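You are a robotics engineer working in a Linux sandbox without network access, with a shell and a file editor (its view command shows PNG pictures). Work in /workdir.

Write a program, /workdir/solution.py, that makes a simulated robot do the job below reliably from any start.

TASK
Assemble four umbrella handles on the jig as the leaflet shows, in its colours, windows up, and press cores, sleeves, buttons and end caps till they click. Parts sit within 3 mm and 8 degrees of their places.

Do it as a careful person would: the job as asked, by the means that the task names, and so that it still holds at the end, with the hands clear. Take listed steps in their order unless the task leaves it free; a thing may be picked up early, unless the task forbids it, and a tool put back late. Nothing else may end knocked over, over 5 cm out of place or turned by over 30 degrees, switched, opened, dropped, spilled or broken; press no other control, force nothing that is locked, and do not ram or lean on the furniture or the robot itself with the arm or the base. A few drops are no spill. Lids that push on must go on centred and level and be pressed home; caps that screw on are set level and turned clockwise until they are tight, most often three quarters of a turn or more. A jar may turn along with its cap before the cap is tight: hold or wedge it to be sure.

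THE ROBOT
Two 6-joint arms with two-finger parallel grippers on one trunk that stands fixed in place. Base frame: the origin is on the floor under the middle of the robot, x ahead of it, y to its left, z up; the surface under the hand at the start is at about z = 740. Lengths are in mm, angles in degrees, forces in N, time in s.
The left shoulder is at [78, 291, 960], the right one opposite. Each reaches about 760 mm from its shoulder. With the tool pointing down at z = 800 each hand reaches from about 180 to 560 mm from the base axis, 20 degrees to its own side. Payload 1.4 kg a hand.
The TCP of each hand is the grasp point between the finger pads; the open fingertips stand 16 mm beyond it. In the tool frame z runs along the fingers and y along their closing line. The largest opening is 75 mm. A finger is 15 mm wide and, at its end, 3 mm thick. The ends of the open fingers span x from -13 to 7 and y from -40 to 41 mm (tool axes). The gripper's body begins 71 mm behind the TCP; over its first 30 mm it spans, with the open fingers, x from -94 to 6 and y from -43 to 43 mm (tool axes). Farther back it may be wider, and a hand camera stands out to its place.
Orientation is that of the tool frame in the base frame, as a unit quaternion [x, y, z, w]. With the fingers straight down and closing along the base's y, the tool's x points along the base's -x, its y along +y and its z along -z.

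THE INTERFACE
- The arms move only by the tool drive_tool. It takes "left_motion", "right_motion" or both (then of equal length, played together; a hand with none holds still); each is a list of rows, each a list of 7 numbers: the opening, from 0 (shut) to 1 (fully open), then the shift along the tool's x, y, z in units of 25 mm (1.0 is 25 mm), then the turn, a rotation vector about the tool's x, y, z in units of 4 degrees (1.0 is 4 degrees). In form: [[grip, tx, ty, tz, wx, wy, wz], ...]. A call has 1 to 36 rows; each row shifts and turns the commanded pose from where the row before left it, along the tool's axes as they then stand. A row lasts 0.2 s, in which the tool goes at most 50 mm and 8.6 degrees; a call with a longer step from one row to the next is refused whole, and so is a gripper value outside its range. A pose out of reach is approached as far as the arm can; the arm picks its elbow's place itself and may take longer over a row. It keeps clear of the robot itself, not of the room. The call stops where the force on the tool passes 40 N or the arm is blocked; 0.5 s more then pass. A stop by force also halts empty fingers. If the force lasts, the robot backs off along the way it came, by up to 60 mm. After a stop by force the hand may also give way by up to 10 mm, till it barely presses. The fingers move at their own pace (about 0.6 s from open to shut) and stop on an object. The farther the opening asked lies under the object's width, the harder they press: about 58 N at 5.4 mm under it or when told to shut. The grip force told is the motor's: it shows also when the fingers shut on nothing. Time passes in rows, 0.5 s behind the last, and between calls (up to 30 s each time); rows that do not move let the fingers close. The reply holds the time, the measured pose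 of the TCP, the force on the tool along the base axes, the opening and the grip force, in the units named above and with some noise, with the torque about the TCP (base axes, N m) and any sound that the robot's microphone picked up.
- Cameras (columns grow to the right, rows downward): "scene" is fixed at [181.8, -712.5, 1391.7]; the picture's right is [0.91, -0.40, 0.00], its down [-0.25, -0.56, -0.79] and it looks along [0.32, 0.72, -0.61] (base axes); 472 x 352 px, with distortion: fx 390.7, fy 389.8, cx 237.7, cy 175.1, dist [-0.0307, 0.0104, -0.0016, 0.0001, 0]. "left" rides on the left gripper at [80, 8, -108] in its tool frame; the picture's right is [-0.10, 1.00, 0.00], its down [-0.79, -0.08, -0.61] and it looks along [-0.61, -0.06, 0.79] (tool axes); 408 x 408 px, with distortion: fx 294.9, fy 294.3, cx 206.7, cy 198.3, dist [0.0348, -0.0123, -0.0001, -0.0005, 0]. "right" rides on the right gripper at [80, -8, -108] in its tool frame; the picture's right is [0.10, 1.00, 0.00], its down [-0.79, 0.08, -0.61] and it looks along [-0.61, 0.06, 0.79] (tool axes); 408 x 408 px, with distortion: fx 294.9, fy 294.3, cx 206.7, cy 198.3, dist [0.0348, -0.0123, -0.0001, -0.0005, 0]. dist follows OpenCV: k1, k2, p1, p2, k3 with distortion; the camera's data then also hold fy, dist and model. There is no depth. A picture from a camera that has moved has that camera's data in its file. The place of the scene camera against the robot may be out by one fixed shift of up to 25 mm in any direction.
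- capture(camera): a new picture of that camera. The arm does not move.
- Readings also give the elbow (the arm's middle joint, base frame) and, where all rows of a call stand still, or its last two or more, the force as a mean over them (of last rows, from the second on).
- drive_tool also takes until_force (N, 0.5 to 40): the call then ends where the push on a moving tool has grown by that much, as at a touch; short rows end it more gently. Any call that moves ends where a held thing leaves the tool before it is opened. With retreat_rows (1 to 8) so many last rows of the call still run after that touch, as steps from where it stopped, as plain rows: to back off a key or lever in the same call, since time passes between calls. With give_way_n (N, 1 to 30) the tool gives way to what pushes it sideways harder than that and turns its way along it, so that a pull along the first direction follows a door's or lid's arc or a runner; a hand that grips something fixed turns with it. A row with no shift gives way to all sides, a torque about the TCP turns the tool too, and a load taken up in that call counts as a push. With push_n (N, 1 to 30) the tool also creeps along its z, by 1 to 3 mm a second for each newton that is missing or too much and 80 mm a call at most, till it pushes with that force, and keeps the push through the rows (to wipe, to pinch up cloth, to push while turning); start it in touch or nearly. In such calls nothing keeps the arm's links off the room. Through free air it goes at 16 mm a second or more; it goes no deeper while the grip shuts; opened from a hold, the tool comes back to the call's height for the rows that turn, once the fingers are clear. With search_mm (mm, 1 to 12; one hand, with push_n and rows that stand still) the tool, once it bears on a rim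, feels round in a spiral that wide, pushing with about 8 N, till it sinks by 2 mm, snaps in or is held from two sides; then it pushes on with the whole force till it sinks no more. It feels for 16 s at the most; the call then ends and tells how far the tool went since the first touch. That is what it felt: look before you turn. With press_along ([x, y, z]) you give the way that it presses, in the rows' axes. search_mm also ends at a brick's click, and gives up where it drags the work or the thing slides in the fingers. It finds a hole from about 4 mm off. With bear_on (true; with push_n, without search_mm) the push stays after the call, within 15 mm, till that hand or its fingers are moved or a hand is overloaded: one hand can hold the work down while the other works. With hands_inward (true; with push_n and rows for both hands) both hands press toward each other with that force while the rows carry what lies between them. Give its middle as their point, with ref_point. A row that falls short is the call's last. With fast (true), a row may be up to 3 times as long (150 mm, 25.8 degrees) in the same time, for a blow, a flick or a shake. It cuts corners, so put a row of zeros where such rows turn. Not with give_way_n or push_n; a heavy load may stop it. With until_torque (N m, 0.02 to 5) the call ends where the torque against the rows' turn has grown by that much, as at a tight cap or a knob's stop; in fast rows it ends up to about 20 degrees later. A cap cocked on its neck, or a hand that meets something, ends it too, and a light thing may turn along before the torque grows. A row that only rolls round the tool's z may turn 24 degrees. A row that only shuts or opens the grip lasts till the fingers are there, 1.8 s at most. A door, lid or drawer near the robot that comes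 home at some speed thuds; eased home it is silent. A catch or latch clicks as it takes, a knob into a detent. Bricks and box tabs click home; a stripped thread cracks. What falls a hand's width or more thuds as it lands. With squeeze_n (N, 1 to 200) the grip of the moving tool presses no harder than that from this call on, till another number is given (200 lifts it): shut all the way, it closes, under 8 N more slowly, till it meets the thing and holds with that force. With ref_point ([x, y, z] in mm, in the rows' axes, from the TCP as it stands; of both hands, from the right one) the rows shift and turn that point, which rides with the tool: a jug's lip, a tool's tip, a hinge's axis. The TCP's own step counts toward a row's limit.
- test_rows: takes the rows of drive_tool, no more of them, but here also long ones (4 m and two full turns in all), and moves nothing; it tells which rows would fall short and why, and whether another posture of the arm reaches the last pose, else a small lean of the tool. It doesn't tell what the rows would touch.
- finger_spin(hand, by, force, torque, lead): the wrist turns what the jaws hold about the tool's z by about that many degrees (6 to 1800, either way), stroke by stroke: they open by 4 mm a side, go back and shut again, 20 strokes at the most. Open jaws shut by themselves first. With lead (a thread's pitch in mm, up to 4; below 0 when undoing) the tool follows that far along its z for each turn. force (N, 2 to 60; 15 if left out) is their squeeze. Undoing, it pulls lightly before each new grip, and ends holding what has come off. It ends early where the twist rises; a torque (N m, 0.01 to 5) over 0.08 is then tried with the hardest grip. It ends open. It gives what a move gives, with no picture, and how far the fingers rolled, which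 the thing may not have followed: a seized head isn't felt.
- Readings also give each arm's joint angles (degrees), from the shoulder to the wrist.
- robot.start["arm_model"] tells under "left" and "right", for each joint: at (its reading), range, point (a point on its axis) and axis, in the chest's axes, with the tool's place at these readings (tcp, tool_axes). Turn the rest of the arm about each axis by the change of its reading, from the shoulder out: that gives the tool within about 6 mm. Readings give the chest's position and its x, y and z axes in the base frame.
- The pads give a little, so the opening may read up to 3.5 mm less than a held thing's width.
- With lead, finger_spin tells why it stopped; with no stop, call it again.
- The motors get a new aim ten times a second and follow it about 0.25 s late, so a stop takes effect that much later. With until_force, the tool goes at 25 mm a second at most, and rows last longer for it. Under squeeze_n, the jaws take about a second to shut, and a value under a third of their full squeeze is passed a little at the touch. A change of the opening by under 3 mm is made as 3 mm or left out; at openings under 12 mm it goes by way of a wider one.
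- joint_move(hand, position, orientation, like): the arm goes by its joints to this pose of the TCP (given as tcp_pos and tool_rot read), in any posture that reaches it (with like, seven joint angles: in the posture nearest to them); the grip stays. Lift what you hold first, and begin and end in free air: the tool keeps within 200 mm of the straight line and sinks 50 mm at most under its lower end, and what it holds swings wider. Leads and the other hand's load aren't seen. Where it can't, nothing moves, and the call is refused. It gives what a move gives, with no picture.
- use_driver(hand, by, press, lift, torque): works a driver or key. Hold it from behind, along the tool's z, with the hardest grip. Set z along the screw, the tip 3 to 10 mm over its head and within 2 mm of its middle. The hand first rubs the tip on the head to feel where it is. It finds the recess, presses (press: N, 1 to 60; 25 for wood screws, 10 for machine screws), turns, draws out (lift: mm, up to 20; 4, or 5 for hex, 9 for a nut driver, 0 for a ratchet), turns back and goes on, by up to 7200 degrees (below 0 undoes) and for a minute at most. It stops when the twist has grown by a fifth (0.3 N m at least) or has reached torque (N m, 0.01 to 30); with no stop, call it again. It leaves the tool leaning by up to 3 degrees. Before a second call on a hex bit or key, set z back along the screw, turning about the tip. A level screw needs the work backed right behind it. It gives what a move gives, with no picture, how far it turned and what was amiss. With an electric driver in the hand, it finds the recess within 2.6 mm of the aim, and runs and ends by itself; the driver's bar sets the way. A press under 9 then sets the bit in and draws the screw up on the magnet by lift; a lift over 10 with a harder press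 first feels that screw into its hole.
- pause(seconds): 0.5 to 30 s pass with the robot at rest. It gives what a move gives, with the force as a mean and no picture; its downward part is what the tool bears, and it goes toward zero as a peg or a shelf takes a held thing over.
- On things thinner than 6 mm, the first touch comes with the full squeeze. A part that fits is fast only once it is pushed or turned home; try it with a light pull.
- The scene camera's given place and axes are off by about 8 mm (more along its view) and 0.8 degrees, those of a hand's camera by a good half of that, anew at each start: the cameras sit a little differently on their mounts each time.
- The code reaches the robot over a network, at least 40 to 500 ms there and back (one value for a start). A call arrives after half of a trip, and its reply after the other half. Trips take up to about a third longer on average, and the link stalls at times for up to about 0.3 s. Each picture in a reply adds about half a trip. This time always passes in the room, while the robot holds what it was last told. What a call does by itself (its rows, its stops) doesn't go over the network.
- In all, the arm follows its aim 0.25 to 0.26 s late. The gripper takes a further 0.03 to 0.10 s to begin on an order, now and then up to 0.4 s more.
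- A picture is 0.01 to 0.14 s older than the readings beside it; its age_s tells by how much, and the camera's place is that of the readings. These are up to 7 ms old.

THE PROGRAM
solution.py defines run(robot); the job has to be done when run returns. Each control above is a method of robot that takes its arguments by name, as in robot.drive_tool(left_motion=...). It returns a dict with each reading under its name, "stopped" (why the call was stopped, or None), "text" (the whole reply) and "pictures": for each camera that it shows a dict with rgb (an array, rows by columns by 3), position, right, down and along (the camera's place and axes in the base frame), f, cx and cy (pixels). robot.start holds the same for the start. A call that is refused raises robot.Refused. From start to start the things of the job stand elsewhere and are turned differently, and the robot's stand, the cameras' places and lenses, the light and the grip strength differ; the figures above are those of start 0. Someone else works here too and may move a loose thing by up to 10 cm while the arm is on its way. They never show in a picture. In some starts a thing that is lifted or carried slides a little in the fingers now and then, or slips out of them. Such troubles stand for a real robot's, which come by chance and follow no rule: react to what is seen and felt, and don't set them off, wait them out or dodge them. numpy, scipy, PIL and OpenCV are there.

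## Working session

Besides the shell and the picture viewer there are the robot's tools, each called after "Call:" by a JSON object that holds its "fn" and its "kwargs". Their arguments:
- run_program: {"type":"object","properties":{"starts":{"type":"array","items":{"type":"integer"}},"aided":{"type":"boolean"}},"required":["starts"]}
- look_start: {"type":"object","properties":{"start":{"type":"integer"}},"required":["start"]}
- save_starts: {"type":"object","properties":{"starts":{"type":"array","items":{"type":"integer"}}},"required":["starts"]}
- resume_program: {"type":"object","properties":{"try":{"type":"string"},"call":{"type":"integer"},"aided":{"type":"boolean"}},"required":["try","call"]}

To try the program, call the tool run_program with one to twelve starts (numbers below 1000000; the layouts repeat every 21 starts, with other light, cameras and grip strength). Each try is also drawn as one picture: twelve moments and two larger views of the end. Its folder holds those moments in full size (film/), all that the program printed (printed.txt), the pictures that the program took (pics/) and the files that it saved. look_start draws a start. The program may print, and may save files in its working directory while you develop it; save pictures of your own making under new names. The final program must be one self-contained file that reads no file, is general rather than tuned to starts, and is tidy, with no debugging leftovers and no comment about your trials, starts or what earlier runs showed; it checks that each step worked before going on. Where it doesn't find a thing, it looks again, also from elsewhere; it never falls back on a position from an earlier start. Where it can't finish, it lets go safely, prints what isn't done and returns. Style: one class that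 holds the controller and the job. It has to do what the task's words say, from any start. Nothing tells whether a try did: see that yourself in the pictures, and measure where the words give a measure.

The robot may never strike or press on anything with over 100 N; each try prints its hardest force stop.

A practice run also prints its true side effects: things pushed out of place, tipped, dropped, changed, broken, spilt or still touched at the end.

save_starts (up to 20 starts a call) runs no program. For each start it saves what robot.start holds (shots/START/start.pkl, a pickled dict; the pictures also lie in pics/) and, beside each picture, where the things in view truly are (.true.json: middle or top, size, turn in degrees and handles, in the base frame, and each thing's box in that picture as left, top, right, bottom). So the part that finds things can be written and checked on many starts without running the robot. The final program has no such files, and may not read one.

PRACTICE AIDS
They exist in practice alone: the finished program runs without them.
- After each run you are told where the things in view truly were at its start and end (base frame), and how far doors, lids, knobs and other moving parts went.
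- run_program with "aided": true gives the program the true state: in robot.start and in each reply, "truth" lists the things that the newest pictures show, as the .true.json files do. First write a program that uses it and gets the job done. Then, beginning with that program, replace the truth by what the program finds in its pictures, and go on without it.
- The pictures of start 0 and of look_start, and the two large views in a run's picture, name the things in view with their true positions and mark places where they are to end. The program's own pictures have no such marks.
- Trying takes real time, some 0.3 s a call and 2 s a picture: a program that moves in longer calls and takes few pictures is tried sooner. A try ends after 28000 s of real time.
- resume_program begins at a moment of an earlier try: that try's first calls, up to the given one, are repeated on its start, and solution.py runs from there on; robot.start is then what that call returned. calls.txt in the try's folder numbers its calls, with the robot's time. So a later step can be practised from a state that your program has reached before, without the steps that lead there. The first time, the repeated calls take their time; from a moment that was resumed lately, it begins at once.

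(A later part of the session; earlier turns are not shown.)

```bash
cd /workdir && cat src/f_find.py src/g_plan.py
```

```text
    # ------------------------------------------------------------------------------ finding things

    def loose(self, kind=None, colour=None):
        """The known parts that are not yet on the jig."""
        return [thing for thing in self.things
                if thing.slot is None and kind in (None, thing.kind.name) and colour in (None, thing.colour)]

    def forget(self, things):
        self.things = [thing for thing in self.things if not among(thing, things)]

    def wanted(self, kind, colour):
        """How many parts of a kind and colour are neither on the jig nor known to lie anywhere."""
        return kind.colours.count(colour) - sum(thing.kind is kind and thing.colour == colour for thing in self.things)

    def surroundings(self, skip=None):
        """Everything known to stand on the table, but one thing."""
        return combine([(thing.pose, thing.kind.shape) for thing in self.loose() if thing is not skip]
                       + [(fixture.pose, fixture.shape) for fixture in self.fixtures] + [(self.jig, self.work)])

    def sweep(self):
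        """Pictures of the whole table from both hands, each time from other places."""
        views, (swing, twirl) = [], ((0, 0), (-4, -25), (-2, 20))[self.sweeps % 3]
        self.sweeps += 1
        for hand, arm in self.arms.items():
            arm.opening = 75.
            self.park(hand)
        for station in np.add(SWEEP, (0, swing, 0, 0, twirl)):
            self.drive({hand: [(inverse(hand, around(hand, *station))[0], 1.)] for hand in HANDS}, 1)
            views += [self.look(hand) for hand in HANDS]
        return views

    def viewpoints(self, place, count, hands=HANDS, skip=None):
        """A hand, and tool poses from which its camera sees a place from near by and from different sides."""
        scene, options = self.surroundings(skip), []
        poses = np.array([shift(*place) @ rotation @ shift(10 + .1 * back, 0, -105 - back)
                          for rotation in OUTLOOKS for back in (0, 30)])
        poses = poses[apply(poses, hand_points(75))[..., 2].min(1) > SAFE_HEIGHT - 8]
        for hand in hands:
            lines = (poses @ self.arms[hand].camera)[:, :3, 3] - place
            costs = self.awkwardness(hand, poses) / 2 + ((np.degrees(np.arccos(unit(lines)[:, 2])) - 30) / 20) ** 2
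            costs += norm(lines, axis=1) / 40 + self.chance.uniform(0, .6, len(poses))
            for offset in ((0, 0, 3), (0, 0, -3), (-6, 0, -1), (6, 0, -1)):
                costs += 3 * hidden(lines - offset, scene.planes @ shift(*place + offset), -.5)
            chosen, total = [], 0
            for _ in range(count):
                best = np.argmin(costs)
                chosen, total = chosen + [poses[best]] * int(np.isfinite(costs[best])), total + costs[best]
                costs += 8 * np.exp(-(norm(unit(lines) - unit(lines[best]), axis=1) / .4) ** 2)
            options.append((total, hand, chosen))
        return min(options, key=lambda option: option[0])[1:]

    def look_at(self, place, count=1, hands=HANDS, skip=None):
        """So many close views of a place."""
        hand, poses = self.viewpoints(place, count, hands, skip)
        self.make_room(hand)
        self.arms[hand].opening, views = 75., []
        for pose in poses:
            self.travel(hand, pose)
            views.append(self.look(hand))
            if self.sightings is None:
                self.sight_jig(views[-1], self.blockers(views[-1]))
        return views

    def mask_wall(self, view, place):
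        """Leaves the jig's wall out of a view if it stands between the camera and a place."""
        eye, spot = apply(inv(self.jig), [view.pose[:3, 3], place])[:, 0]
        if eye < 17 < spot or spot < 0 < eye:
            corners = apply(inv(view.pose) @ self.jig, self.work.solids[0])
            view.free = view.free & ~cover(view, [corners])

    def calibrate(self, views):
        """Calibrates cameras and arms on the fingers and the jig; gives the further views that it took."""
        more = []
        for hand, side in zip(HANDS, (1, -1)):
            own = [view for view in views if view.hand == hand]
            self.calibrate_camera(hand, own[:7])
            self.balance_colours(hand, own)
            sights = 0
            for x, y in ((-15, 60), (-15, -20), (-60, 20), (50, 60), (-15, 130), (-100, 60)):
                for view in self.look_at(apply(self.jig, (x, side * y, 0)), 2, [hand]) if sights < 4 else []:
                    sights += self.sight_jig(view) if sights else self.find_jig(view)
                    more.append(view)
            if not sights and not any(self.find_jig(view) for view in own[::-1]):
                raise RuntimeError('the jig is not to be seen')
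        return more

    def survey(self):
        """Finds all the parts that are not yet on the jig."""
        views = self.sweep()
        if self.sightings is not None:
            views += self.calibrate(views)
        for x, y in ((45, 110), (45, 0), (45, -110), (-25, -80), (-25, 80)):
            for view in self.look_at(apply(self.jig, (x, y, -32))):
                if self.sightings is not None:
                    self.sight_jig(view)
                views.append(view)
        for view in views if self.sightings is not None else []:
            self.place_view(view)
        self.sightings = None
        self.take_stock(views)

    def take_stock(self, views):
        """Lists the loose parts anew from views of the whole table, the big ones first."""
        self.forget(self.loose())
        self.map_table(views)
        for kind in sorted(self.kinds.values(), key=lambda kind: -kind.area[1] - 1000 * kind.round):
            for colour in dict.fromkeys(kind.colours):
                self.things += self.spot(views, kind, colour, self.wanted(kind, colour))

    def agreement(self, thing, views):
        """How well the edges in some views agree with a thing, and the pose at which they do."""
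        pose, doubt, qualities = thing.pose, upright_doubt(thing.pose, (3, 3, 1.5), (2, 2, 5)), []
        for view in views:
            blockers = self.surroundings().planes @ shift(z=2.5) @ view.pose
            result = measure(sharpen(view, *thing.kind.contrast), thing.kind, pose, doubt, blockers=blockers, reach=8)
            pose, qualities = result.place, qualities + [result.quality]
        return np.mean(qualities), pose

    def find_again(self, thing):
        """Forgets a thing and looks closely at its place; gives the views and what is found there, or None."""
        place = thing.pose[:3, 3]
        views = self.look_at(place, 2, skip=thing)
        for view in views:
            self.mask_wall(view, place)
        self.forget([thing])
        for fixture in self.fixtures:
            if views and len(fixture.shape.edges) and (np.abs(apply(inv(fixture.pose), place)) < (65, 145, 30)).all():
                fixture.pose = (self.find_tray(views[:1], fixture.pose) or fixture).pose
        finds = self.spot(views, thing.kind, thing.colour, 1, place)
        if views and thing.score > .6:
            quality, pose = self.agreement(thing, views)
            if quality > max([.6] + [self.agreement(found, views)[0] + .01 for found in finds]):
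                return views, Record(pose=pose, score=thing.score)
        return views, finds[0] if finds else None

    def inspect(self, thing):
        """Tells whether a thing lies where it should or near by, and corrects its pose; forgets it if not."""
        for _ in range(3):
            views, found = self.find_again(thing)
            if found is None:
                continue
            pose = alike(thing.kind, found.pose, thing.pose)
            confirmed = thing.score > .42 and norm(untwist(inv(thing.pose) @ pose)) < 25
            if thing.kind.keyed:
                on_holder = pose[2, 3] > TABLE + thing.kind.rests[0][2, 3] + 5
                pose = find_roll(thing.kind.shape, pose, views, 0 if confirmed or on_holder else 170)
            if pose[:3, 2] @ thing.pose[:3, 2] < .5:
                thing.sides = None
            thing.pose, thing.score, thing.doubt = pose, found.score, upright_doubt(pose, (3, 3, 1.7), (2, 2, 4))
            lies_flat = thing.kind.round and abs(pose[2, 0]) > .7
            for _ in range(2 if lies_flat else 0):
                thing.doubt = upright_doubt(thing.pose, 7, (10, 10, 1))
                for view in views:
                    self.locate(thing, view)
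                thing.doubt = spread(2.5, 4)
            if found.score > (.42 if confirmed else .55):
                self.things.append(thing)
                return True
        self.blanks.append(thing)
        return False

    def map_table(self, views):
        """Works out where the table is bare, and where the holders and the leaflet stand."""
        votes = {name: np.zeros(CELLS.shape[:2]) for name in ('seen', 'table', 'wood', 'white')}
        for view in views:
            pixels, seen = in_sight(view, CELLS)
            tones = sample(view.tone, pixels)
            for name in votes:
                votes[name] += seen if name == 'seen' else seen & painted(tones, name)
        bare = (votes['table'] > .35 * votes['seen']) & (CELLS[..., 1] < self.jig[1, 3] + TABLE_SIDE)
        self.bare = cv2.morphologyEx(np.uint8(bare), cv2.MORPH_OPEN, np.ones((5, 5)))
        self.top = cv2.convexHull(np.float32(CELLS[self.bare > 0, :2]))
        wood = (votes['wood'] > .5 * votes['seen']) & (votes['seen'] > 1)
        paper = (votes['table'] < 1) & (votes['white'] > .5 * votes['seen'])
        paper &= apply(inv(self.jig), CELLS)[..., 0] > 50
        self.wood, self.fixtures, trays = CELLS[wood], [], []
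        for mask, rise in ((wood, (0, 0, 10)), (paper, (100, 0, 280))):
            count, labels = cv2.connectedComponents(cv2.morphologyEx(np.uint8(mask), cv2.MORPH_OPEN, np.ones((3, 3))))
            for cells in (CELLS[labels == label, :2] for label in range(1, count)):
                if len(cells) > 120:
                    centre, size, angle = cv2.minAreaRect(np.float32(cells))
                    pose = shift(*centre, TABLE + 10) @ turn('z', angle + 90 * (size[0] > size[1]))
                    foot = cv2.approxPolyDP(cv2.convexHull(np.float32(cells)), 3, True)[:, 0]
                    foot = foot if mask is paper and 2 < len(foot) < 10 else cv2.boxPoints((centre, size, angle))
                    foot = np.insert(foot, 2, TABLE, axis=1)
                    trays.append(abs(min(size) - 86) < 9 and self.find_tray(views, pose))
                    self.fixtures.append(Record(pose=np.eye(4), shape=plain([np.vstack([foot, foot + rise])])))
        if any(trays):
            best = np.argmax([tray.quality if tray else 0 for tray in trays])
            self.fixtures[best] = trays[best]

    @staticmethod
    def find_tray(views, guess):
        """The holder with two rails if it stands near a pose, else None."""
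        model, doubt = tray_shape(), spread([4, 4, 2], [.5, .5, 2])
        near = sorted(views, key=lambda view: np.abs(apply(inv(view.pose), guess[:3, 3]) - (0, -40, 200)) @ (1, 1, .5))
        fits = [(fit(sharpen(view), model, inv(view.pose) @ guess @ turn('z', flip), doubt, reach=12,
                     widths=(4, 3, 2, 1.4, 1)), view) for view in near[:2] for flip in (0, 180)]
        result, view = max(fits, key=lambda pair: pair[0].quality * pair[0].support ** .2)
        if result.quality > .6:
            return Record(pose=view.pose @ result.pose, shape=model, quality=result.quality)
        return None

    def floor(self, kind, place):
        """The height of what a part would lie on at a place; a round part hides most of its holder."""
        if kind.round:
            return TABLE + 10 * (np.sum(norm((self.wood - place)[:, :2], axis=1) < 55) > 40)
        heights = TABLE + np.arange(0, 26.)
        ground = combine([(fixture.pose, fixture.shape) for fixture in self.fixtures] + [(self.jig, PLATE)])
        return heights[distance(np.c_[np.tile(place[:2], (len(heights), 1)), heights - .5], ground) <= 0].max()

    def candidates(self, views, masks, kind, near):
        """Groups of patches that may show one part, each with how many more views show it than don't; best first."""
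        scene, level, groups = self.surroundings(), apply(kind.rests[0], kind.middle)[2], []
        if kind.name == 'core':
            masks = [morph(mask, cv2.MORPH_CLOSE, 5) for mask in masks]

        def exposed(view, place):
            points = apply(inv(view.pose), [place + (0, 0, 4)])
            return in_sight(view, place)[1] and not hidden(points, scene.planes @ view.pose, -1)[0]

        def votes(group):
            place = group[0].place
            return len(group) - sum(not cv2.getRectSubPix(np.uint8(mask), (21, 21), in_sight(view, place)[0]).any()
                                    for view, mask in zip(views, masks) if exposed(view, place))

        found = [blob for view, mask in zip(views, masks) for blob in blobs(view, mask, TABLE + 5 + level, *kind.area)
                 if kind.name != 'button' or blob.vague < .3]
        for blob in sorted(found, key=lambda blob: blob.range):
            blob.floor = self.floor(kind, blob.place)
            blob.place = on_level(blob.view, blob.pixel, blob.floor + level)[0]
            inside = self.on_table(blob.place) and blob.floor < TABLE + 25
            if inside and (near is None or norm(blob.place - near) < 130) and exposed(blob.view, blob.place):
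                radius = 9 + np.sqrt(kind.area[1]) / 4
                group = next((group for group in groups if norm(group[0].place - blob.place) < radius), None)
                if group is None:
                    groups.append([blob])
                elif all(other.view is not blob.view for other in group):
                    group.append(blob)
        return sorted((pair for pair in zip(map(votes, groups), groups) if pair[0] > 0), key=lambda pair: -pair[0])

    def flat_caps(self, views):
        """Scores and poses of caps that lie flat.  They mirror the room, so they are sought by their outline."""
        rim, hole, scene, finds = ring_shape(19.6), ring_shape(9), self.surroundings(), []
        tilts = [twist((0, 0, 0, x, y, 0)) @ turn('y', 90) for x, y in ((0, 0), (16, 0), (-16, 0), (0, 16), (0, -16))]
        places = np.array([cell + (0, 0, 12) for cell in CELLS[::12, ::12].reshape(-1, 3) if self.on_table(cell)])
        for view in map(sharpen, views):
            blockers = scene.planes @ shift(z=2.5) @ view.pose
            near = in_sight(view, places)[1] & (norm(places - view.pose[:3, 3], axis=1) < 360)
            for place, tilt in product(places[near], tilts):
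                guess = inv(view.pose) @ shift(*place) @ tilt
                rough = fit(view, rim, guess, spread([6, 20, 20], [.1, 7, 7]), reach=26)
                if rough.quality > .45 and coloured(view, rough.pose, [rim.edges[:, :3]], 'white') > .4:
                    outer, inner = (fit(view, model, rough.pose, spread(.5, .5), blockers, widths=(1.4, 1))
< truncated lines 256-257 >
...hift(6)
                    if outer.quality > .66 and outer.support > 18 and TABLE < pose[2, 3] < TABLE + 28:
                        finds.append((outer.quality, pose, inner.quality > .4))
        for score, pose, _ in finds:
            open_up = any(hollow and norm((other - pose)[:3, 3]) < 15 for _, other, hollow in finds)
            yield score, pose @ turn('z', 180 * open_up)

    def on_table(self, place):
        return cv2.pointPolygonTest(self.top, tuple(place[:2]), True) > 4

    def rate(self, kind, colour, vote, group):
        """How surely a group of patches shows a part of a kind and colour, and the part's pose."""
        floor = group[0].floor
        score, pose = identify(kind, group[:3], floor, kind.rests + kind.leaning if floor > TABLE + 9 else kind.rests)
        if colour == 'white':
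            score -= .25 * (norm(apply(self.jig, SCREWS) - pose[:3, 3], axis=1).min() < 11)
        if kind.name == 'button':
            lights = [blob.light for blob in group]
            unlike = {'black': min(lights) + .95, 'white': -.55 - max(lights)}.get(colour, 0)
            score -= .15 * group[0].cut + np.clip(2 * unlike, 0, .45)
        return score + .025 * min(vote - 3, 2), alike(kind, pose, np.eye(4)) if kind.round else pose

    def spot(self, views, kind, colour, count, near=None):
        """Up to so many parts of a kind and colour that these views show, the likeliest first."""
        def record(score, pose):
            if near is None:
                score -= .15 * sum(norm((blank.pose - pose)[:3, 3]) < 15 for blank in self.blanks if blank.kind is kind)
            else:
                score -= min(norm((pose[:3, 3] - near)[:2]) / 200, .2)
            return Record(kind=kind, colour=colour, pose=pose, slot=None, sides=None, moves=0, berth=0, score=score,
                          doubt=upright_doubt(pose, (3, 3, 1.7), (2, 2, 4)))

        if count < 1:
            return []
        things, chosen = [record(*find) for find in self.flat_caps(views)] if kind.upset else [], []
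        for masks in zip(*[patches(view, colour) for view in views]):
            for vote, group in self.candidates(views, masks, kind, near)[:2 * count + 5]:
                things.append(record(*self.rate(kind, colour, vote, group)))
            chosen = []
            for thing in sorted(things, key=lambda thing: -thing.score):
                gaps = [norm((thing.pose - other.pose)[:3, 3]) for other in chosen + self.loose(kind.name)]
                if thing.score > .3 and min(gaps, default=np.inf) > .6 * np.sqrt(kind.area[1]):
                    chosen.append(thing)
            if sum(thing.score > .78 for thing in chosen) >= count:
                break
        return chosen[:count]

    # ------------------------------------------------------------------------------ choosing grasps

    def seat(self, kind, slot, back=0.):
        """The pose of a part in its handle, or so far back along its way in."""
        return self.jig @ shift(y=PEGS[slot]) @ shift(*(kind.seat - back * kind.way))

    def raised(self, hand, poses, *heights):
        """Tool poses on the way up from poses: square to the closing line, off the jig's wall, leaning for reach."""
        x, y, z = np.moveaxis(apply(inv(self.jig) @ shift(-8), poses[..., :3, 3]), -1, 0)
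        side = np.sign(x) * ((np.abs(x) < 55) & (np.abs(y) < 180) & (z < -5))
        closing, back = poses[..., :3, 1], -poses[..., :3, 2]
        ways = np.multiply.outer(side, (.2, 0, 0)) + (0, 0, 1)
        ways -= closing * (closing * ways).sum(-1, keepdims=True)
        hinges = np.cross(unit((poses - base_of(hand))[..., :3, 3] * (1, 1, 0)), (0, 0, 1))

        def lifted(height, lean):
            result = poses.copy()
            result[..., :3, :3] = Rotation.from_rotvec(hinges * lean * height / 800).as_matrix() @ poses[..., :3, :3]
            result[..., :3, 3] += height * ways / np.maximum(ways[..., 2:], .4)
            return result

        rooms = np.array([self.angles(hand, lifted(55, lean))[1] for lean in range(4)])
        straight = (rooms.max(0) < -1) | (side * back[..., 0] > .2)
        ways, leans = np.where(straight[..., None], back, ways), np.argmax(np.minimum(rooms, 8), 0) * ~straight
        return [lifted(height, leans[..., None]) for height in heights]

    def crowding(self, hand, poses, openings, scene):
        """The cost of how near to other things the hand comes at poses and on its way down to them."""
        skins, worst = hand_points(np.broadcast_to(openings, len(poses))), np.full(len(poses), 9.)
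        for stage in self.raised(hand, poses, 0, 11, 24, 37, 50):
            free = worst >= -2
            if free.any():
                points = skins[free] @ np.swapaxes(stage[free, :3, :3], 1, 2) + stage[free, None, :3, 3]
                gaps = distance(points, scene) - np.minimum(.05 * (16 - SKIN[:, 2]), 5)
                worst[free] = np.minimum(worst[free], gaps.min(1))
        return np.where(worst < -2, np.inf, .3 * np.maximum(0, 3.5 - worst) ** 2 + 6 * np.maximum(0, -worst))

    def awkwardness(self, hand, poses):
        """The cost of tool poses for an arm: near its limits, the trunk or the room's wall, or leaning sideways."""
        possible = (headroom(poses) >= TABLE) & (poses[..., 2, 2] < -.4) & (np.abs(poses[..., 2, 1]) < .62)
        costs, poses = np.full(possible.shape, np.inf), poses[possible]
        backed = [self.angles(hand, pose)[1] for pose in (poses, shift(z=45) @ poses, poses @ shift(z=-50))]
        room = np.minimum(backed[0], np.maximum(backed[1] + 4, backed[2] + 2))
        camera, body, wrist = poses @ (80, 0, -108, 1), poses @ (-38, 0, -53, 1), (poses @ (-44, 0, -240, 1))[:, :2]
        forearm = wrist + 135 * unit(wrist - base_of(hand)[:2, 3])
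        gaps = [norm(np.maximum(centre[:, [0, 2]] - TRUNK_EDGE, 0), axis=1) - radius
                for centre, radius in ((camera, 29), (body, 77))]
        gaps += [self.jig[1, 3] + TABLE_SIDE + 8 - y for y in (forearm[:, 1], camera[:, 1] + 45, body[:, 1] + 75)]
        gap = np.min(gaps + [norm(camera[:, :2] - base_of(hand)[:2, 3], axis=1) - 100], axis=0)
        cost = (np.maximum(14 - room, 0) / 8) ** 2 + (np.maximum(30 - gap, 0) / 10) ** 2 + (poses[:, 2, 1] / .33) ** 2
        costs[possible] = np.where((room < 1) | (gap < 8), np.inf, cost)
        return costs

    def distrust(self, poses):
        """The cost of tool poses that are like those of grasps which came to nothing."""
        misses = ((poses - failure)[:, :3] / (.4, .4, .4, 15) for failure in self.failures)
        return sum(8 * np.exp(-(miss ** 2).sum((1, 2))) for miss in misses)

    def blindness(self, hand, poses, place):
        """The cost of tool poses from which the jig's wall hides a place."""
        wall = self.work.planes[:1] @ inv(self.jig) @ shift(*place)
        return 2 * hidden((poses @ self.arms[hand].camera)[:, :3, 3] - place, wall, 0)

    def weakness(self, hand, kind, grasps, seat):
        """The cost of the fitting grasps with which the wrist could hardly press a tight part home."""
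        if grasps is not kind.fitting or not kind.tightness:
            return np.zeros(len(grasps.costs))
        axes, postures = self.axes(kind), self.angles(hand, seat @ grasps.poses)[0]
        pushes = np.array([self.strongest(hand, joints, axes, .3) @ axes[0] for joints in postures])
        return kind.tightness * np.maximum(0, 31 - pushes)

    def plan(self, thing, grasps, targets, extra=0.):
        """The cheapest of some grasps that takes a thing to one of the target poses, or None."""
        scene, best, limit = self.surroundings(thing), None, 60.
        for hand, symmetry in product(HANDS, grasps.symmetries[:thing.sides]):
            start = thing.pose @ symmetry
            poses = start @ grasps.poses
            costs = grasps.costs + self.awkwardness(hand, poses) + self.distrust(poses)
            costs += self.blindness(hand, poses, start[:3, 3]) + self.weakness(hand, thing.kind, grasps, targets[0])
            for batch in np.array_split(np.argsort(costs), len(costs) // 200 + 1):
                batch = batch[costs[batch] + np.min(extra) < limit]
                if not len(batch):
                    break
                crowding = np.array([self.crowding(hand, poses[batch], grasps.widths[batch] + play, scene)
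                                     + (14 - play) / 5 for play in (14, 8)])
                for cost, narrow, number in sorted(zip(costs[batch] + crowding.min(0), crowding.argmin(0), batch)):
                    if cost + np.min(extra) >= limit:
                        break
                    ends, width = targets @ grasps.poses[number], grasps.widths[number]
                    totals = cost + self.awkwardness(hand, ends) + extra
                    if totals.min() >= limit:
                        continue
                    rows = np.argsort(totals)[:3]
                    total = (totals[rows] + self.crowding(hand, shift(z=4) @ ends[rows], width + 8, scene)).min()
                    if total < limit:
                        limit = total - .1
                        best = Record(cost=total, hand=hand, symmetry=symmetry, start=start, width=width,
                                      grasp=grasps.poses[number], opening=width + 14 - 6 * narrow)
        return best

    def in_the_way(self, place, margin=0.):
        """Whether a place is where the handles will be, or behind them."""
        x, y, _ = apply(inv(self.jig), place)
        return -122 - margin < x < 140 and abs(y) < 160 + margin

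    def obstacles(self, kind, slot, margin):
        """The round parts that lie within a margin of the way that a round part and the fingers take into a handle."""
        def gap(thing):
            x, y, _ = apply(inv(self.seat(kind, slot)) @ thing.pose, thing.kind.shape.edges[:, :3]).T
            return np.max([x, -x - kind.clear - kind.nose, np.abs(y) - 30], axis=0).min()

        return [thing for thing in self.loose() if kind.round and thing.kind.round and gap(thing) < margin]

    def shortlist(self, thing, places, rest, grasps, goals, extra):
        """The best poses for a part that lies so at one of some places, with the cost of taking it on to a goal."""
        poses = np.array([shift(*place[:2], TABLE) @ turn('z', yaw) @ rest
                          for place in places for yaw in range(-180, 180, 15)])
        onward, luck = np.full(len(poses), 30.), self.chance.uniform(0, 2, len(poses))
        for hand in HANDS:
            costs, tools, widths = np.full(len(poses), 30.), poses.copy(), np.zeros(len(poses))
            own = grasps.costs + self.weakness(hand, thing.kind, grasps, goals[0])
            for symmetry in grasps.symmetries[:thing.sides or 4]:
                holds = rest @ symmetry @ grasps.poses
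                steep = (holds[:, 2, 2] < -.62) & (np.abs(holds[:, 2, 1]) < .4)
                usable = np.flatnonzero(steep & (headroom(holds) > 1.5))
                ends = (self.awkwardness(hand, goals[:, None] @ grasps.poses[usable]) + extra[:, None]).min(0)
                for cost, number in sorted(zip(own[usable] + ends, usable))[:6]:
                    if cost < costs.min() + 3:
                        starts = poses @ symmetry @ grasps.poses[number]
                        totals = cost + self.awkwardness(hand, starts)
                        better = totals < costs
                        costs[better], tools[better] = totals[better], starts[better]
                        widths[better] = grasps.widths[number]
            best = np.argsort(costs + luck)[:200]
            crowding = self.crowding(hand, tools[best], widths[best] + 14, self.surroundings(thing))
            onward[best] = np.minimum(onward[best], costs[best] + np.clip(crowding - crowding.min(initial=6), 0, 8))
        best = np.argsort(onward + luck)[:150]
        return poses[best], onward[best]

    def free_places(self, thing):
        """Places on the bare table that have room for a thing."""
        scene, need = self.surroundings(thing), 26 + .45 * np.sqrt(thing.kind.area[1])
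        room = 3 * cv2.distanceTransform(np.pad(self.bare, 1), cv2.DIST_L2, 3)[1:-1, 1:-1]
        ring = need * np.vstack([arc(0, radius, count=12)[:, [1, 2, 0]] for radius in (.3, .65, 1)])
        places = [place for place in CELLS[:150:9, ::9][room[:150:9, ::9] > .7 * need]
                  if place[1] < self.jig[1, 3] + TABLE_SIDE - 170 and distance(place + ring, scene).min() > 4
                  and not self.in_the_way(place, need - 15 + thing.berth)]
        if not places:
            raise RuntimeError('there is no room on the table')
        return places

    def stopovers(self, thing, slot):
        """Poses on the table for a thing, and the cost of going on from each: upright ones, then ones as it lies now.

        A round part that has rolled is turned back by steps, and a button that lies upside down goes on its side first.
        """
        kind, places = thing.kind, self.free_places(thing)
        seat = self.seat(kind, slot, kind.short)
        poses, onward = self.shortlist(thing, places, kind.rests[0], kind.fitting, seat[None], np.zeros(1))
        targets = np.vstack([poses @ inv(kind.rests[0]) @ tilt for tilt in kind.tilts])
        extra = np.concatenate([onward] + [onward + 3] * (len(kind.tilts) - 1))
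        rest = grounded(kind.shape, frame(thing.pose[:3, :3]))
        upright = max((rest @ symmetry)[2, 2] for symmetry in kind.grasps.symmetries[:thing.sides])
        if kind.keyed and upright < .8:
            roll = np.degrees(np.arctan2(rest[2, 1], rest[2, 2]))
            return (poses @ turn('x', roll - 38 * np.sign(roll)), onward), None
        if kind.keyed or upright > .95:
            return (targets, extra), (poses @ turn('x', 180 * (rest[2, 2] < 0)), onward)
        if upright < -.9:
            side, tipped = (grounded(kind.shape, turn('x', angle)) for angle in (90, 110))
            targets, extra = self.shortlist(thing, places, side, kind.grasps, targets[::5], extra[::5])
            targets = targets @ inv(side) @ tipped
        poses, onward = self.shortlist(thing, places, rest, kind.grasps, targets[::5], extra[::5])
        return (np.vstack([targets, poses]), np.r_[extra, onward + 5]), (poses, onward + 5)

    def plan_stopover(self, thing, slot):
        """The best way to put a thing down elsewhere: a plan or None, with its targets and their costs."""
        square, rough = self.stopovers(thing, slot)
        options = [(self.plan(thing, thing.kind.grasps, *square), *square)]
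        if not thing.kind.round and not (options[0][0] and options[0][0].cost < rough[1].min() + 9):
            turns = frame(thing.pose[:3, :3].T) @ LEANS @ twist(np.r_[0, 0, 0, self.chance.uniform(-3, 3, 3)])
            grasps = grasp_set(rough_grasps(thing.kind.shape, turns), [np.eye(4)])
            options.append((self.plan(thing, grasps, *rough), *rough))
        return min(options, key=lambda option: option[0].cost if option[0] else np.inf)
```

```bash
cd /workdir && cat src/b_vision.py
```

```text
# ---------------------------------------------------------------------------------- shapes
# A shape holds sample points of its edges (place, direction, radius, weight; a radius makes the
# point an outline of a round face) and the convex solids that it hides things with.


def line(start, end, step=2.5, weight=1., radius=0.):
    """Points of a straight edge."""
    start, end = np.array(start, float), np.array(end, float)
    length = norm(end - start)
    count = max(1, int(length / step + .5))
    trim = min(.7, length / 4)
    along = trim + (np.arange(count)[:, None] + .5) / count * (length - 2 * trim)
    rest = np.tile(np.r_[(end - start) / length, radius, weight], (count, 1))
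    return np.c_[start + along * (end - start) / length, rest]


def path(corners, **options):
    return np.vstack([line(a, b, **options) for a, b in zip(corners, corners[1:])])


def rectangle(x0, x1, y0, y1, z, **options):
    return path([(x0, y0, z), (x1, y0, z), (x1, y1, z), (x0, y1, z), (x0, y0, z)], **options)


def arc(x, radius, y=0., z=0., start=0., end=360., count=36, weight=1.):
    """Points of a circle round a line along x; angles count from z toward y."""
    angle = np.radians(start + (np.arange(count) + .5) / count * (end - start))
    sin, cos, one = np.sin(angle), np.cos(angle), np.ones(count)
    return np.c_[x * one, y + radius * sin, z + radius * cos, 0 * one, cos, -sin, 0 * one, weight * one]


def flanks(start, end, radius, **options):
    """Points of both outlines of a cylinder round a line."""
    return np.vstack([line(start, end, radius=side * radius, **options) for side in (-1, 1)])


def block(x0, x1, y0, y1, z0, z1):
    """The corners of a box."""
    return np.array(list(product((x0, x1), (y0, y1), (z0, z1))), float)


def block_edges(x0, x1, y0, y1, z0, z1, **options):
    posts = [line((x, y, z0), (x, y, z1), **options) for x in (x0, x1) for y in (y0, y1)]
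    return np.vstack(posts + [rectangle(x0, x1, y0, y1, z, **options) for z in (z0, z1)])


def drum(x0, x1, radius, y=0.):
    """The corners of a prism that stands for a cylinder along x."""
    return np.vstack([arc(x, radius, y, start=11.25, end=371.25, count=16)[:, :3] for x in (x0, x1)])


def shape(edges, solids):
    """A shape from lists of edge points and of its solids' corners."""
    planes = np.tile([0., 0, 0, -99], (len(solids), 20, 1))
    for row, solid in zip(planes, solids):
        faces = np.unique(np.round(ConvexHull(solid).equations, 3) + 0., axis=0)
        row[:len(faces)] = faces
    return Record(edges=np.vstack(edges), planes=planes, solids=solids)


def marked(edges, mark, solids):
    """A round shape with a mark that shows how it is rolled."""
    return Record(**vars(shape(edges + mark, solids)), mark=shape(mark, solids))


def plain(solids):
    """A shape with no edges to look for."""
    return shape([np.zeros((0, 8))], solids)


def combine(placed):
    """One shape from (pose, shape) pairs."""
    edges = [np.c_[apply(pose, s.edges[:, :3]), s.edges[:, 3:6] @ pose[:3, :3].T, s.edges[:, 6:]]
             for pose, s in placed]
    solids = [apply(pose, solid) for pose, s in placed for solid in s.solids]
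    return Record(edges=np.vstack(edges), planes=np.vstack([s.planes @ inv(pose) for pose, s in placed]), solids=solids,
                  bounds=np.array([(solid.min(0), solid.max(0)) for solid in solids]))


def distance(points, scene):
    """How far points are from the table and from a scene's solids."""
    flat = points.reshape(-1, 3).astype(np.float32)
    gaps = flat[:, 2] - TABLE
    close = (scene.bounds[:, 0] < flat.max(0) + 15).all(1) & (scene.bounds[:, 1] > flat.min(0) - 15).all(1)
    for planes, (low, high) in zip(scene.planes[close].astype(np.float32), scene.bounds[close]):
        near = ((flat > low - 15) & (flat < high + 15)).all(1)
        gaps[near] = np.minimum(gaps[near], (flat[near] @ planes[:, :3].T + planes[:, 3]).max(1))
    return gaps.reshape(points.shape[:-1])


# ---------------------------------------------------------------------------------- pictures


def project(lens, points):
    """The pixels of points in the camera's frame."""
    depth = np.maximum(points[..., 2], 1.)
    x, y = points[..., 0] / depth, points[..., 1] / depth
    k1, k2, p1, p2 = lens['dist'][:4]
    r2 = np.minimum(x * x + y * y, 2.)
    gain = 1 + r2 * (k1 + r2 * k2)
    return np.stack([lens['cx'] + lens['f'] * (x * gain + 2 * p1 * x * y + p2 * (r2 + 2 * x * x)),
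                     lens['cy'] + lens['fy'] * (y * gain + 2 * p2 * x * y + p1 * (r2 + 2 * y * y))], -1)


def rays(lens, pixels):
    """The directions of pixels in the camera's frame."""
    matrix = np.array([[lens['f'], 0, lens['cx']], [0, lens['fy'], lens['cy']], [0, 0, 1]])
    flat = cv2.undistortPoints(np.array(pixels, float).reshape(-1, 1, 2), matrix, np.array(lens['dist'], float))
    return np.c_[flat[:, 0], np.ones(len(flat))]


def sample(image, pixels, method=cv2.INTER_LINEAR):
    return cv2.remap(image, pixels.astype(np.float32), None, method, borderMode=cv2.BORDER_REPLICATE)


def prepare(picture, table):
    """A picture in which the table is mid grey; `table` is its tone as the camera gives it.

    A tone holds the logarithms of green, of red over green and of green over blue.
    """
    rgb = picture['rgb'].astype(np.float32)
    rgb *= 170 / max(np.percentile(rgb[::4, ::4, 1], 85), 30)
    logs = np.log(cv2.GaussianBlur(rgb, (0, 0), .7) + 10)
    tone = cv2.transform(logs, np.float32([[0, 1, 0], [1, -1, 0], [0, 1, -1]])) - np.float32(table)
    rgb *= np.exp(np.float32([-1.07 * table[1], 0, 1.07 * table[2]]))
    return Record(lens=picture, rgb=np.uint16(rgb + .5), tone=tone, blockers=np.zeros((0, 20, 4)))


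def sharpen(view, light=1., colour=1.):
    """The view ready for edge work, with these weights on brightness and on colour."""
    mix = np.float32([[.3, .5, .2], [1.1, -1.1, 0], [.5, .5, -1]]) * np.float32([[light], [colour], [colour]])
    image = cv2.GaussianBlur(cv2.transform(np.float32(view.rgb), mix), (0, 0), .6)
    dx, dy = (cv2.Sobel(image, -1, *order, scale=.125) for order in ((1, 0), (0, 1)))
    xx, xy, yy = (cv2.transform(a, np.ones((1, 3), np.float32)) for a in (dx * dx, dx * dy, dy * dy))
    size = np.sqrt(xx + yy)
    gain = 1 / ((size + 1e-3) * (size + 4))
    fine = cv2.resize(image, None, fx=2, fy=2, interpolation=cv2.INTER_CUBIC)
    return Record(**{**vars(view), 'fine': fine, 'slant': cv2.merge([(xx - yy) * gain, 2 * xy * gain])})


def hidden(points, planes, margin):
    """Which points the solids hide from the camera; both are in the camera's frame."""
    slope = (points @ planes[..., :3].reshape(-1, 3).T).reshape(len(points), *planes.shape[:2]).astype(np.float32)
    cross = (margin - planes[..., 3]).astype(np.float32) / np.where(np.abs(slope) < 1e-6, np.float32(1e-6), slope)
    enter = np.where(slope < -1e-6, cross, 0).max(2)
    leave = np.where(slope >= -1e-6, cross, 1).min(2)
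    return (np.maximum(enter, 0) < np.minimum(leave, 1)).any(1)


def visible(view, pose, model, blockers=None):
    """The model's edge points that the camera can see, with their numbers."""
    edges = model.edges.copy()
    sight = edges[:, :3] - inv(pose)[:3, 3]
    sight -= edges[:, 3:6] * (sight * edges[:, 3:6]).sum(1, keepdims=True)
    lean = np.clip(edges[:, 6:7] / norm(sight, axis=1, keepdims=True), -1, 1)
    edges[:, :3] += edges[:, 6:7] * (np.sqrt(1 - lean ** 2) * unit(np.cross(edges[:, 3:6], sight)) - lean * unit(sight))
    points = apply(pose, edges[:, :3])
    pixels = project(view.lens, points)
    seen = (points[:, 2] > 20) & (pixels > 3).all(1) & (pixels < np.array(view.rgb.shape[1::-1]) - 4).all(1)
    for planes, margin in ((view.blockers, 1.2), (blockers, .6), (model.planes @ inv(pose), -.25)):
        if planes is not None and len(planes) and seen.any():
            seen[seen] = ~hidden(points[seen], planes, margin)
    return edges[seen], np.flatnonzero(seen)


def outline(view, pose, edges):
    """The pixels of edge points, their normals, and how far a twist of the pose moves them."""
    points = apply(pose, edges[:, :3])
    pixels = project(view.lens, points)
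    tangent = unit(project(view.lens, points + .2 * edges[:, 3:6] @ pose[:3, :3].T) - pixels)
    normal = np.c_[-tangent[:, 1], tangent[:, 0]]
    depth = points[:, 2:]
    pull = np.c_[normal, -(normal * points[:, :2]).sum(1, keepdims=True) / depth] @ pose[:3, :3]
    pull *= view.lens['f'] / depth
    return pixels, normal, np.c_[pull, np.radians(np.cross(edges[:, :3], pull))]


def match(view, pixels, normal, width):
    """The offset of the likeliest picture edge along each normal, and how distinct it is."""
    steps = np.arange(-2.5 * width - 1.5, 2.5 * width + 1.6, .5)
    places = 2 * (pixels[:, None] + steps[:, None] * normal[:, None]) + .5
    tangent = normal[:, None, ::-1] * [1, -1]
    profile = sum(sample(view.fine, places + side * tangent) for side in (-2.4, 0, 2.4)) / 3
    strength = norm(profile[:, 2:] - profile[:, :-2], axis=2)
    before, middle, after = strength[:, :-2], strength[:, 1:-1], strength[:, 2:]
    score = (middle >= before) * (middle > after) * (middle > 1.8) * np.sqrt(middle)
    score = score * np.exp(-.5 * (steps[2:-2] / width) ** 2)
    best = np.arange(len(pixels)), score.argmax(1)
    a, b, c = before[best], middle[best], after[best]
    offset = steps[2:-2][best[1]] + .25 * (a - c) / np.minimum(a - 2 * b + c, -1e-6)
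    found = score[best] > 0
    return np.where(found, offset, 0), found * b * b / (b * b + 20)


def best_slide(view, pixels, normal, weight, reach):
    """The shift in the picture, up to `reach` pixels, that lays the points best on its edges."""
    steps = np.linspace(-reach, reach, 2 * int(reach / 1.3) + 3)
    slides = np.stack(np.meshgrid(steps, steps), -1).reshape(-1, 2)
    keep = slice(None, None, 1 + len(pixels) // 150)
    slant = sample(view.slant, pixels[keep, None] + slides)
    nx, ny = normal[keep, :1], normal[keep, 1:]
    score = weight[keep] @ np.maximum(slant[..., 0] * (nx * nx - ny * ny) + slant[..., 1] * 2 * nx * ny, 0)
    return slides[np.argmax(score * np.exp(-.15 * (slides ** 2).sum(1) / reach ** 2))]


def fit(view, model, guess, covariance, blockers=None, reach=0., widths=(3, 2, 1.4, 1, 1), start=None):
    """Fits a model's edges to a picture.  Poses are in the camera's frame.

    Gives the pose, the information that the picture adds on it, the share of the edges that
    agree with the picture, and their number.
    """
    prior, pose = inv(covariance), guess if start is None else start
    for index, width in enumerate(widths):
        if index in (0, 2, len(widths) - 1):
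            edges = visible(view, pose, model, blockers)[0]
        if len(edges) < 8:
            return Record(pose=guess, information=np.zeros((6, 6)), quality=0., support=0.)
        pixels, normal, jacobian = outline(view, pose, edges)
        slide = best_slide(view, pixels, normal, edges[:, 7], reach) if reach and not index else np.zeros(2)
        offset, distinct = match(view, pixels + slide, normal, width)
        error, residual, pull = offset + normal @ slide, offset, untwist(inv(pose) @ guess)
        for _ in range(3):
            weight = edges[:, 7] * distinct / (1 + (2 * residual / width) ** 2) / (.7 * width) ** 2
            information = jacobian.T @ (jacobian * weight[:, None])
            step = np.linalg.solve(information + prior, jacobian.T @ (weight * error) + prior @ pull)
            residual = error - jacobian @ step
        pose = pose @ twist(step)
    slant = sample(view.slant, (pixels + (error - residual)[:, None] * normal)[None])[0]
    aligned = slant[:, 0] * (normal[:, 0] ** 2 - normal[:, 1] ** 2) + 2 * slant[:, 1] * normal.prod(1)
    aligned /= norm(slant, axis=1) + .1
    support = float(edges[:, 7] @ (distinct * np.clip(aligned / .7, 0, 1) * np.exp(-.5 * (residual / .7) ** 2)))
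    return Record(pose=pose, information=information, quality=support / edges[:, 7].sum(), support=support)


def pin(view, guess, covariance, points, pixels):
    """The likeliest pose near the guess that puts these points of a model on these pixels."""
    pose, prior = guess, inv(covariance)
    for _ in range(3):
        now = project(view.lens, apply(pose, points))
        jacobian = np.stack([(project(view.lens, apply(pose @ twist(step), points)) - now).ravel() / .01
                             for step in .01 * np.eye(6)], 1)
        pull = jacobian.T @ (pixels - now).ravel() + prior @ untwist(inv(pose) @ guess)
        pose = pose @ twist(np.linalg.solve(jacobian.T @ jacobian + prior, pull))
    return pose


def cover(view, solids, grow=0):
    """The mask of the pixels that convex solids cover; their corners are in the camera's frame."""
    mask = np.zeros(view.rgb.shape[:2], np.uint8)
    for solid in solids:
        if solid[:, 2].min() > 5:
            corners = np.round(8 * project(view.lens, solid)).astype(np.int32)
            cv2.fillConvexPoly(mask, cv2.convexHull(corners), 1, shift=3)
    return cv2.dilate(mask, np.ones((2 * grow + 1,) * 2, np.uint8)) > 0


def on_level(view, pixels, height):
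    """Where the rays of these pixels meet a level plane; rays that don't are carried far off."""
    directions = rays(view.lens, pixels) @ view.pose[:3, :3].T
    return view.pose[:3, 3] + directions * (height - view.pose[2, 3]) / np.minimum(directions[:, 2:], -.02)


def in_sight(view, places):
    """The pixels of places, and which of them are in the picture and clear of the hand."""
    points = apply(inv(view.pose), places)
    pixels = project(view.lens, points)
    ahead = norm(points[..., :2], axis=-1) < 1.1 * points[..., 2]
    inside = ((pixels > 1) & (pixels < len(view.rgb) - 2)).all(-1)
    columns, rows = np.moveaxis(np.clip(pixels + .5, 0, len(view.rgb) - 1).astype(int), -1, 0)
    return pixels, ahead & inside & view.free[rows, columns]


def painted(tone, colour):
    """Which pixels show a colour; their tone is taken against the table's."""
    light, red, yellow = np.moveaxis(tone, -1, 0)
    tests = {
        'red': lambda: (red > .55) & (yellow < .3) & (light < -.45),
        'yellow': lambda: (yellow > .55) & (red < .3) & (light > -.9),
        'blue': lambda: (yellow < -.42) & (red < -.12),
        'pink': lambda: (red > .16) & (red < .6) & (yellow < -.13) & (light > -.9),
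        'teal': lambda: (red < -.36) & (yellow > -.42),
        'black': lambda: (light < -.62) & (np.abs(red + .05) < .13) & (yellow < -.02) & (yellow > -.38),
        'white': lambda: (light > -.9) & (np.abs(red + .05) < .09) & (yellow < -.06) & (yellow > -.38),
        'beige': lambda: (yellow > .09) & (yellow < .55) & (red > .02) & (red < .03 + .55 * yellow) & (light > -.9),
        'wood': lambda: (red > .085) & (red < .35) & (yellow > .02) & (yellow < .5),
        'table': lambda: (light > -.6) & (np.abs(red) < .06) & (yellow > -.06) & (yellow < .1)}
    return tests[colour]()


def patches(view, colour):
    """Masks of a colour off the hand.  The pale colours are hard to tell, so they get two, made in different ways."""
    tone, masks = view.tone, [painted(view.tone, colour)]
    if colour in ('white', 'beige'):
        light, red, yellow = np.moveaxis(tone, -1, 0)
        coarse = cv2.medianBlur(np.clip(128 + tone[::4, ::4] * (90, 300, 300), 0, 255).astype(np.uint8), 17)
        ground = (cv2.resize(coarse, view.free.shape) - 128.) / (90, 300, 300)
        darker, warmer = ground[..., 0] - light, yellow - ground[..., 2]
        if colour == 'beige':
            ridge = morph(red + yellow, cv2.MORPH_TOPHAT, 35) > .1
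            tinted = (red + yellow > .05) & (red > .02) & (red < .06 + .55 * yellow) & (yellow < .6) & (light > -1.8)
            masks = [ridge & tinted, painted(tone - np.clip(ground[..., 2:], 0, .075) * (0, .5, 1), colour)]
        else:
            distinct = masks[0] & ((warmer < -.07) | (np.abs(darker) > .1))
            grey = (ground[..., 2] < -.09) & (darker + 4 * warmer > .26) & (yellow < -.04) & (light > -1)
            masks = [morph(distinct, cv2.MORPH_CLOSE, 3), morph(grey, cv2.MORPH_OPEN, 7)]
    return [mask & view.free for mask in masks]


def morph(image, operation, size):
    """A morphological operation with a square on a mask or a grey picture."""
    return cv2.morphologyEx(np.float32(image), operation, np.ones((size, size))).astype(image.dtype)


def coloured(view, pose, solids, colour):
    """The share of what can be seen of solids that shows a colour; their pose is in the camera's frame."""
    mask = cover(view, [apply(pose, solid) for solid in solids]) & view.free
    return (painted(view.tone[mask], colour).sum() + .5) / (mask.sum() + 1)


def blobs(view, mask, height, smallest, largest):
    """The patches of a mask whose area across the view, in mm2, is within bounds if they lie at this height.

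    A patch is vague by the share of its rim that looks just like it.
    """
    labels, stats, centres = cv2.connectedComponentsWithStats(mask.astype(np.uint8), connectivity=4)[1:]
    places = on_level(view, centres, height)
    offsets = apply(inv(view.pose), places)
    areas = stats[:, 4] * offsets[:, 2] ** 3 / norm(offsets, axis=1) / view.lens['f'] ** 2
    fitting, found = (areas > smallest) & (areas < largest) & (stats[:, 4] > 15) & (norm(offsets, axis=1) < 520), []
    for index in np.flatnonzero(fitting):
        size = int(2.2 * stats[index, 2:4].max()) + 10
        corner = (centres[index] - size / 2).astype(int)
        window = np.stack(np.meshgrid(*(corner[:, None] + np.arange(size))), -1).astype(np.float32)
        own, free, rgb = (cv2.remap(image.astype(np.float32), window, None, cv2.INTER_NEAREST)
                          for image in (labels == index, view.free, view.rgb))
        wider = cv2.dilate(own, np.ones((3, 3)))
        means = (cv2.blur(rgb * part[..., None], (7, 7)) / (cv2.blur(part, (7, 7))[..., None] + 1e-6)
                 for part in (own, 1 - wider))
        inner, outer = (norm(rgb - mean, axis=2) for mean in means)
        cut, rim = (wider > free).any(), cv2.dilate(own, np.ones((5, 5))) > wider
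        found.append(Record(view=view, pixel=centres[index], place=places[index], range=offsets[index, 2] + 150 * cut,
                            cut=cut, corner=corner, own=(own + wider * (inner < outer)) > 0, free=free > 0,
                            vague=np.mean(inner[rim] < 11), light=np.median(view.tone[labels == index, 0])))
    return found


def overlap(blob, pose, solids, rounds=0):
    """How well solids cover a patch after so many shifts toward it, and their pose then (in the camera's frame)."""
    lens, ends = blob.view.lens, np.cumsum([len(solid) for solid in solids])[:-1]
    corners, slide = project(lens, apply(pose, np.vstack(solids))) - blob.corner, np.zeros(2)
    for left in range(rounds, -1, -1):
        mask = np.zeros(blob.own.shape, np.uint8)
        for solid in np.split(np.round(8 * (corners + slide)).astype(np.int32), ends):
            cv2.fillConvexPoly(mask, cv2.convexHull(solid), 1, shift=3)
        mask &= blob.free
        moments = cv2.moments(mask, True)
        if left and moments['m00']:
            slide += blob.pixel - blob.corner - np.array([moments['m10'], moments['m01']]) / moments['m00']
    return (mask & blob.own).sum() / (mask | blob.own).sum(), shift(*slide * pose[2, 3] / lens['f']) @ pose


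def upright_doubt(pose, shifts, turns):
    """The covariance of a pose's twist, from standard deviations along the base's axes."""
    back = adjoint(frame(pose[:3, :3].T))
    return back @ spread(shifts, turns) @ back.T


def measure(view, kind, pose, doubt, **options):
    """Fits a part to a view, which tells its distance only roughly; `place` and `doubt` are what is then known."""
    guess = inv(view.pose) @ pose
    sight = np.r_[inv(guess)[:3, 3], 0, 0, 0]
    depth = np.outer(sight, sight) * .16 / kind.area[1]
    result = fit(view, kind.shape, guess, doubt + depth, **options)
    result.place = pose @ twist(doubt @ inv(doubt + depth) @ untwist(inv(guess) @ result.pose))
    result.doubt = inv(inv(doubt) + inv(inv(result.information / 4 + 1e-6 * np.eye(6)) + depth))
    return result


def mark_scores(view, model, pose, rolls):
    """How clearly a round part's mark shows at each of some rolls; the pose is in the camera's frame."""
    doubt = spread(.4, [1.5, .3, .3])
    fits = [fit(view, model.mark, pose @ turn('x', roll), doubt, widths=(1.6, 1, 1)) for roll in rolls]
    return np.array([result.support * (1 - .25 / max(result.quality, .01)) for result in fits])


def find_roll(model, pose, views, unseen):
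    """The pose of a round part rolled to where its mark is seen, or else by the angle `unseen`."""
    rolls, scores = np.arange(-90, 91, 5), 0
    for view in map(sharpen, views):
        body = fit(view, model, inv(view.pose) @ pose, upright_doubt(pose, (6, 6, 3), (.1, 2, 4)), reach=12).pose
        scores += mark_scores(view, model, body, rolls) + 3 * (np.abs(rolls) < 8)
    return pose @ turn('x', rolls[np.argmax(scores)] if scores.max() > 10 * len(views) else unseen)


def identify(kind, sightings, floor, rests):
    """The pose of a part that best explains its patches in some views, and how well it does."""
    def usual(pose):
        return .03 * pose[2, 2] + .05 * kind.round * (pose[0, 0] > 0)

    guesses, views = [], [sharpen(blob.view, *kind.contrast) for blob in sightings]
    for rest, yaw in product(rests, range(-180, 180, 15)):
        place = on_level(views[0], sightings[0].pixel, floor + apply(rest, kind.middle)[2])[0]
        pose = shift(*place[:2], floor) @ turn('z', yaw) @ rest
        laid = [overlap(blob, inv(blob.view.pose) @ pose, kind.patch, 2) for blob in sightings]
        score = np.mean([share for share, _ in laid]) + usual(pose)
        guesses.append((score, pose, [start for _, start in laid]))
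    results = []
    for _, pose, starts in sorted(guesses, key=lambda guess: -guess[0])[:6]:
        doubt, scores, places = upright_doubt(pose, (6, 6, 1.5), (2, 2, 10)), [], []
        for blob, view, start in zip(sightings[::-1], views[::-1], starts[::-1]):
            sight = view.pose[:3, :3] @ start[:3, 3]
            place = view.pose[:3, 3] + sight * (pose[2, 3] - view.pose[2, 3]) / sight[2]
            result = measure(view, kind, frame(pose[:3, :3], place), doubt, widths=(2.5, 2, 1.4, 1, 1))
            scores.append(.7 * overlap(blob, result.pose, kind.patch)[0] + .4 * result.quality)
            places.append(result.place[:3, 3])
            pose = frame(result.place[:3, :3], pose[:3, 3])
        place = np.average(places, 0, [blob.range ** -4. for blob in sightings[::-1]])
        results.append((np.mean(scores) + usual(pose), frame(pose[:3, :3], place)))
    return max(results, key=lambda result: result[0])
```

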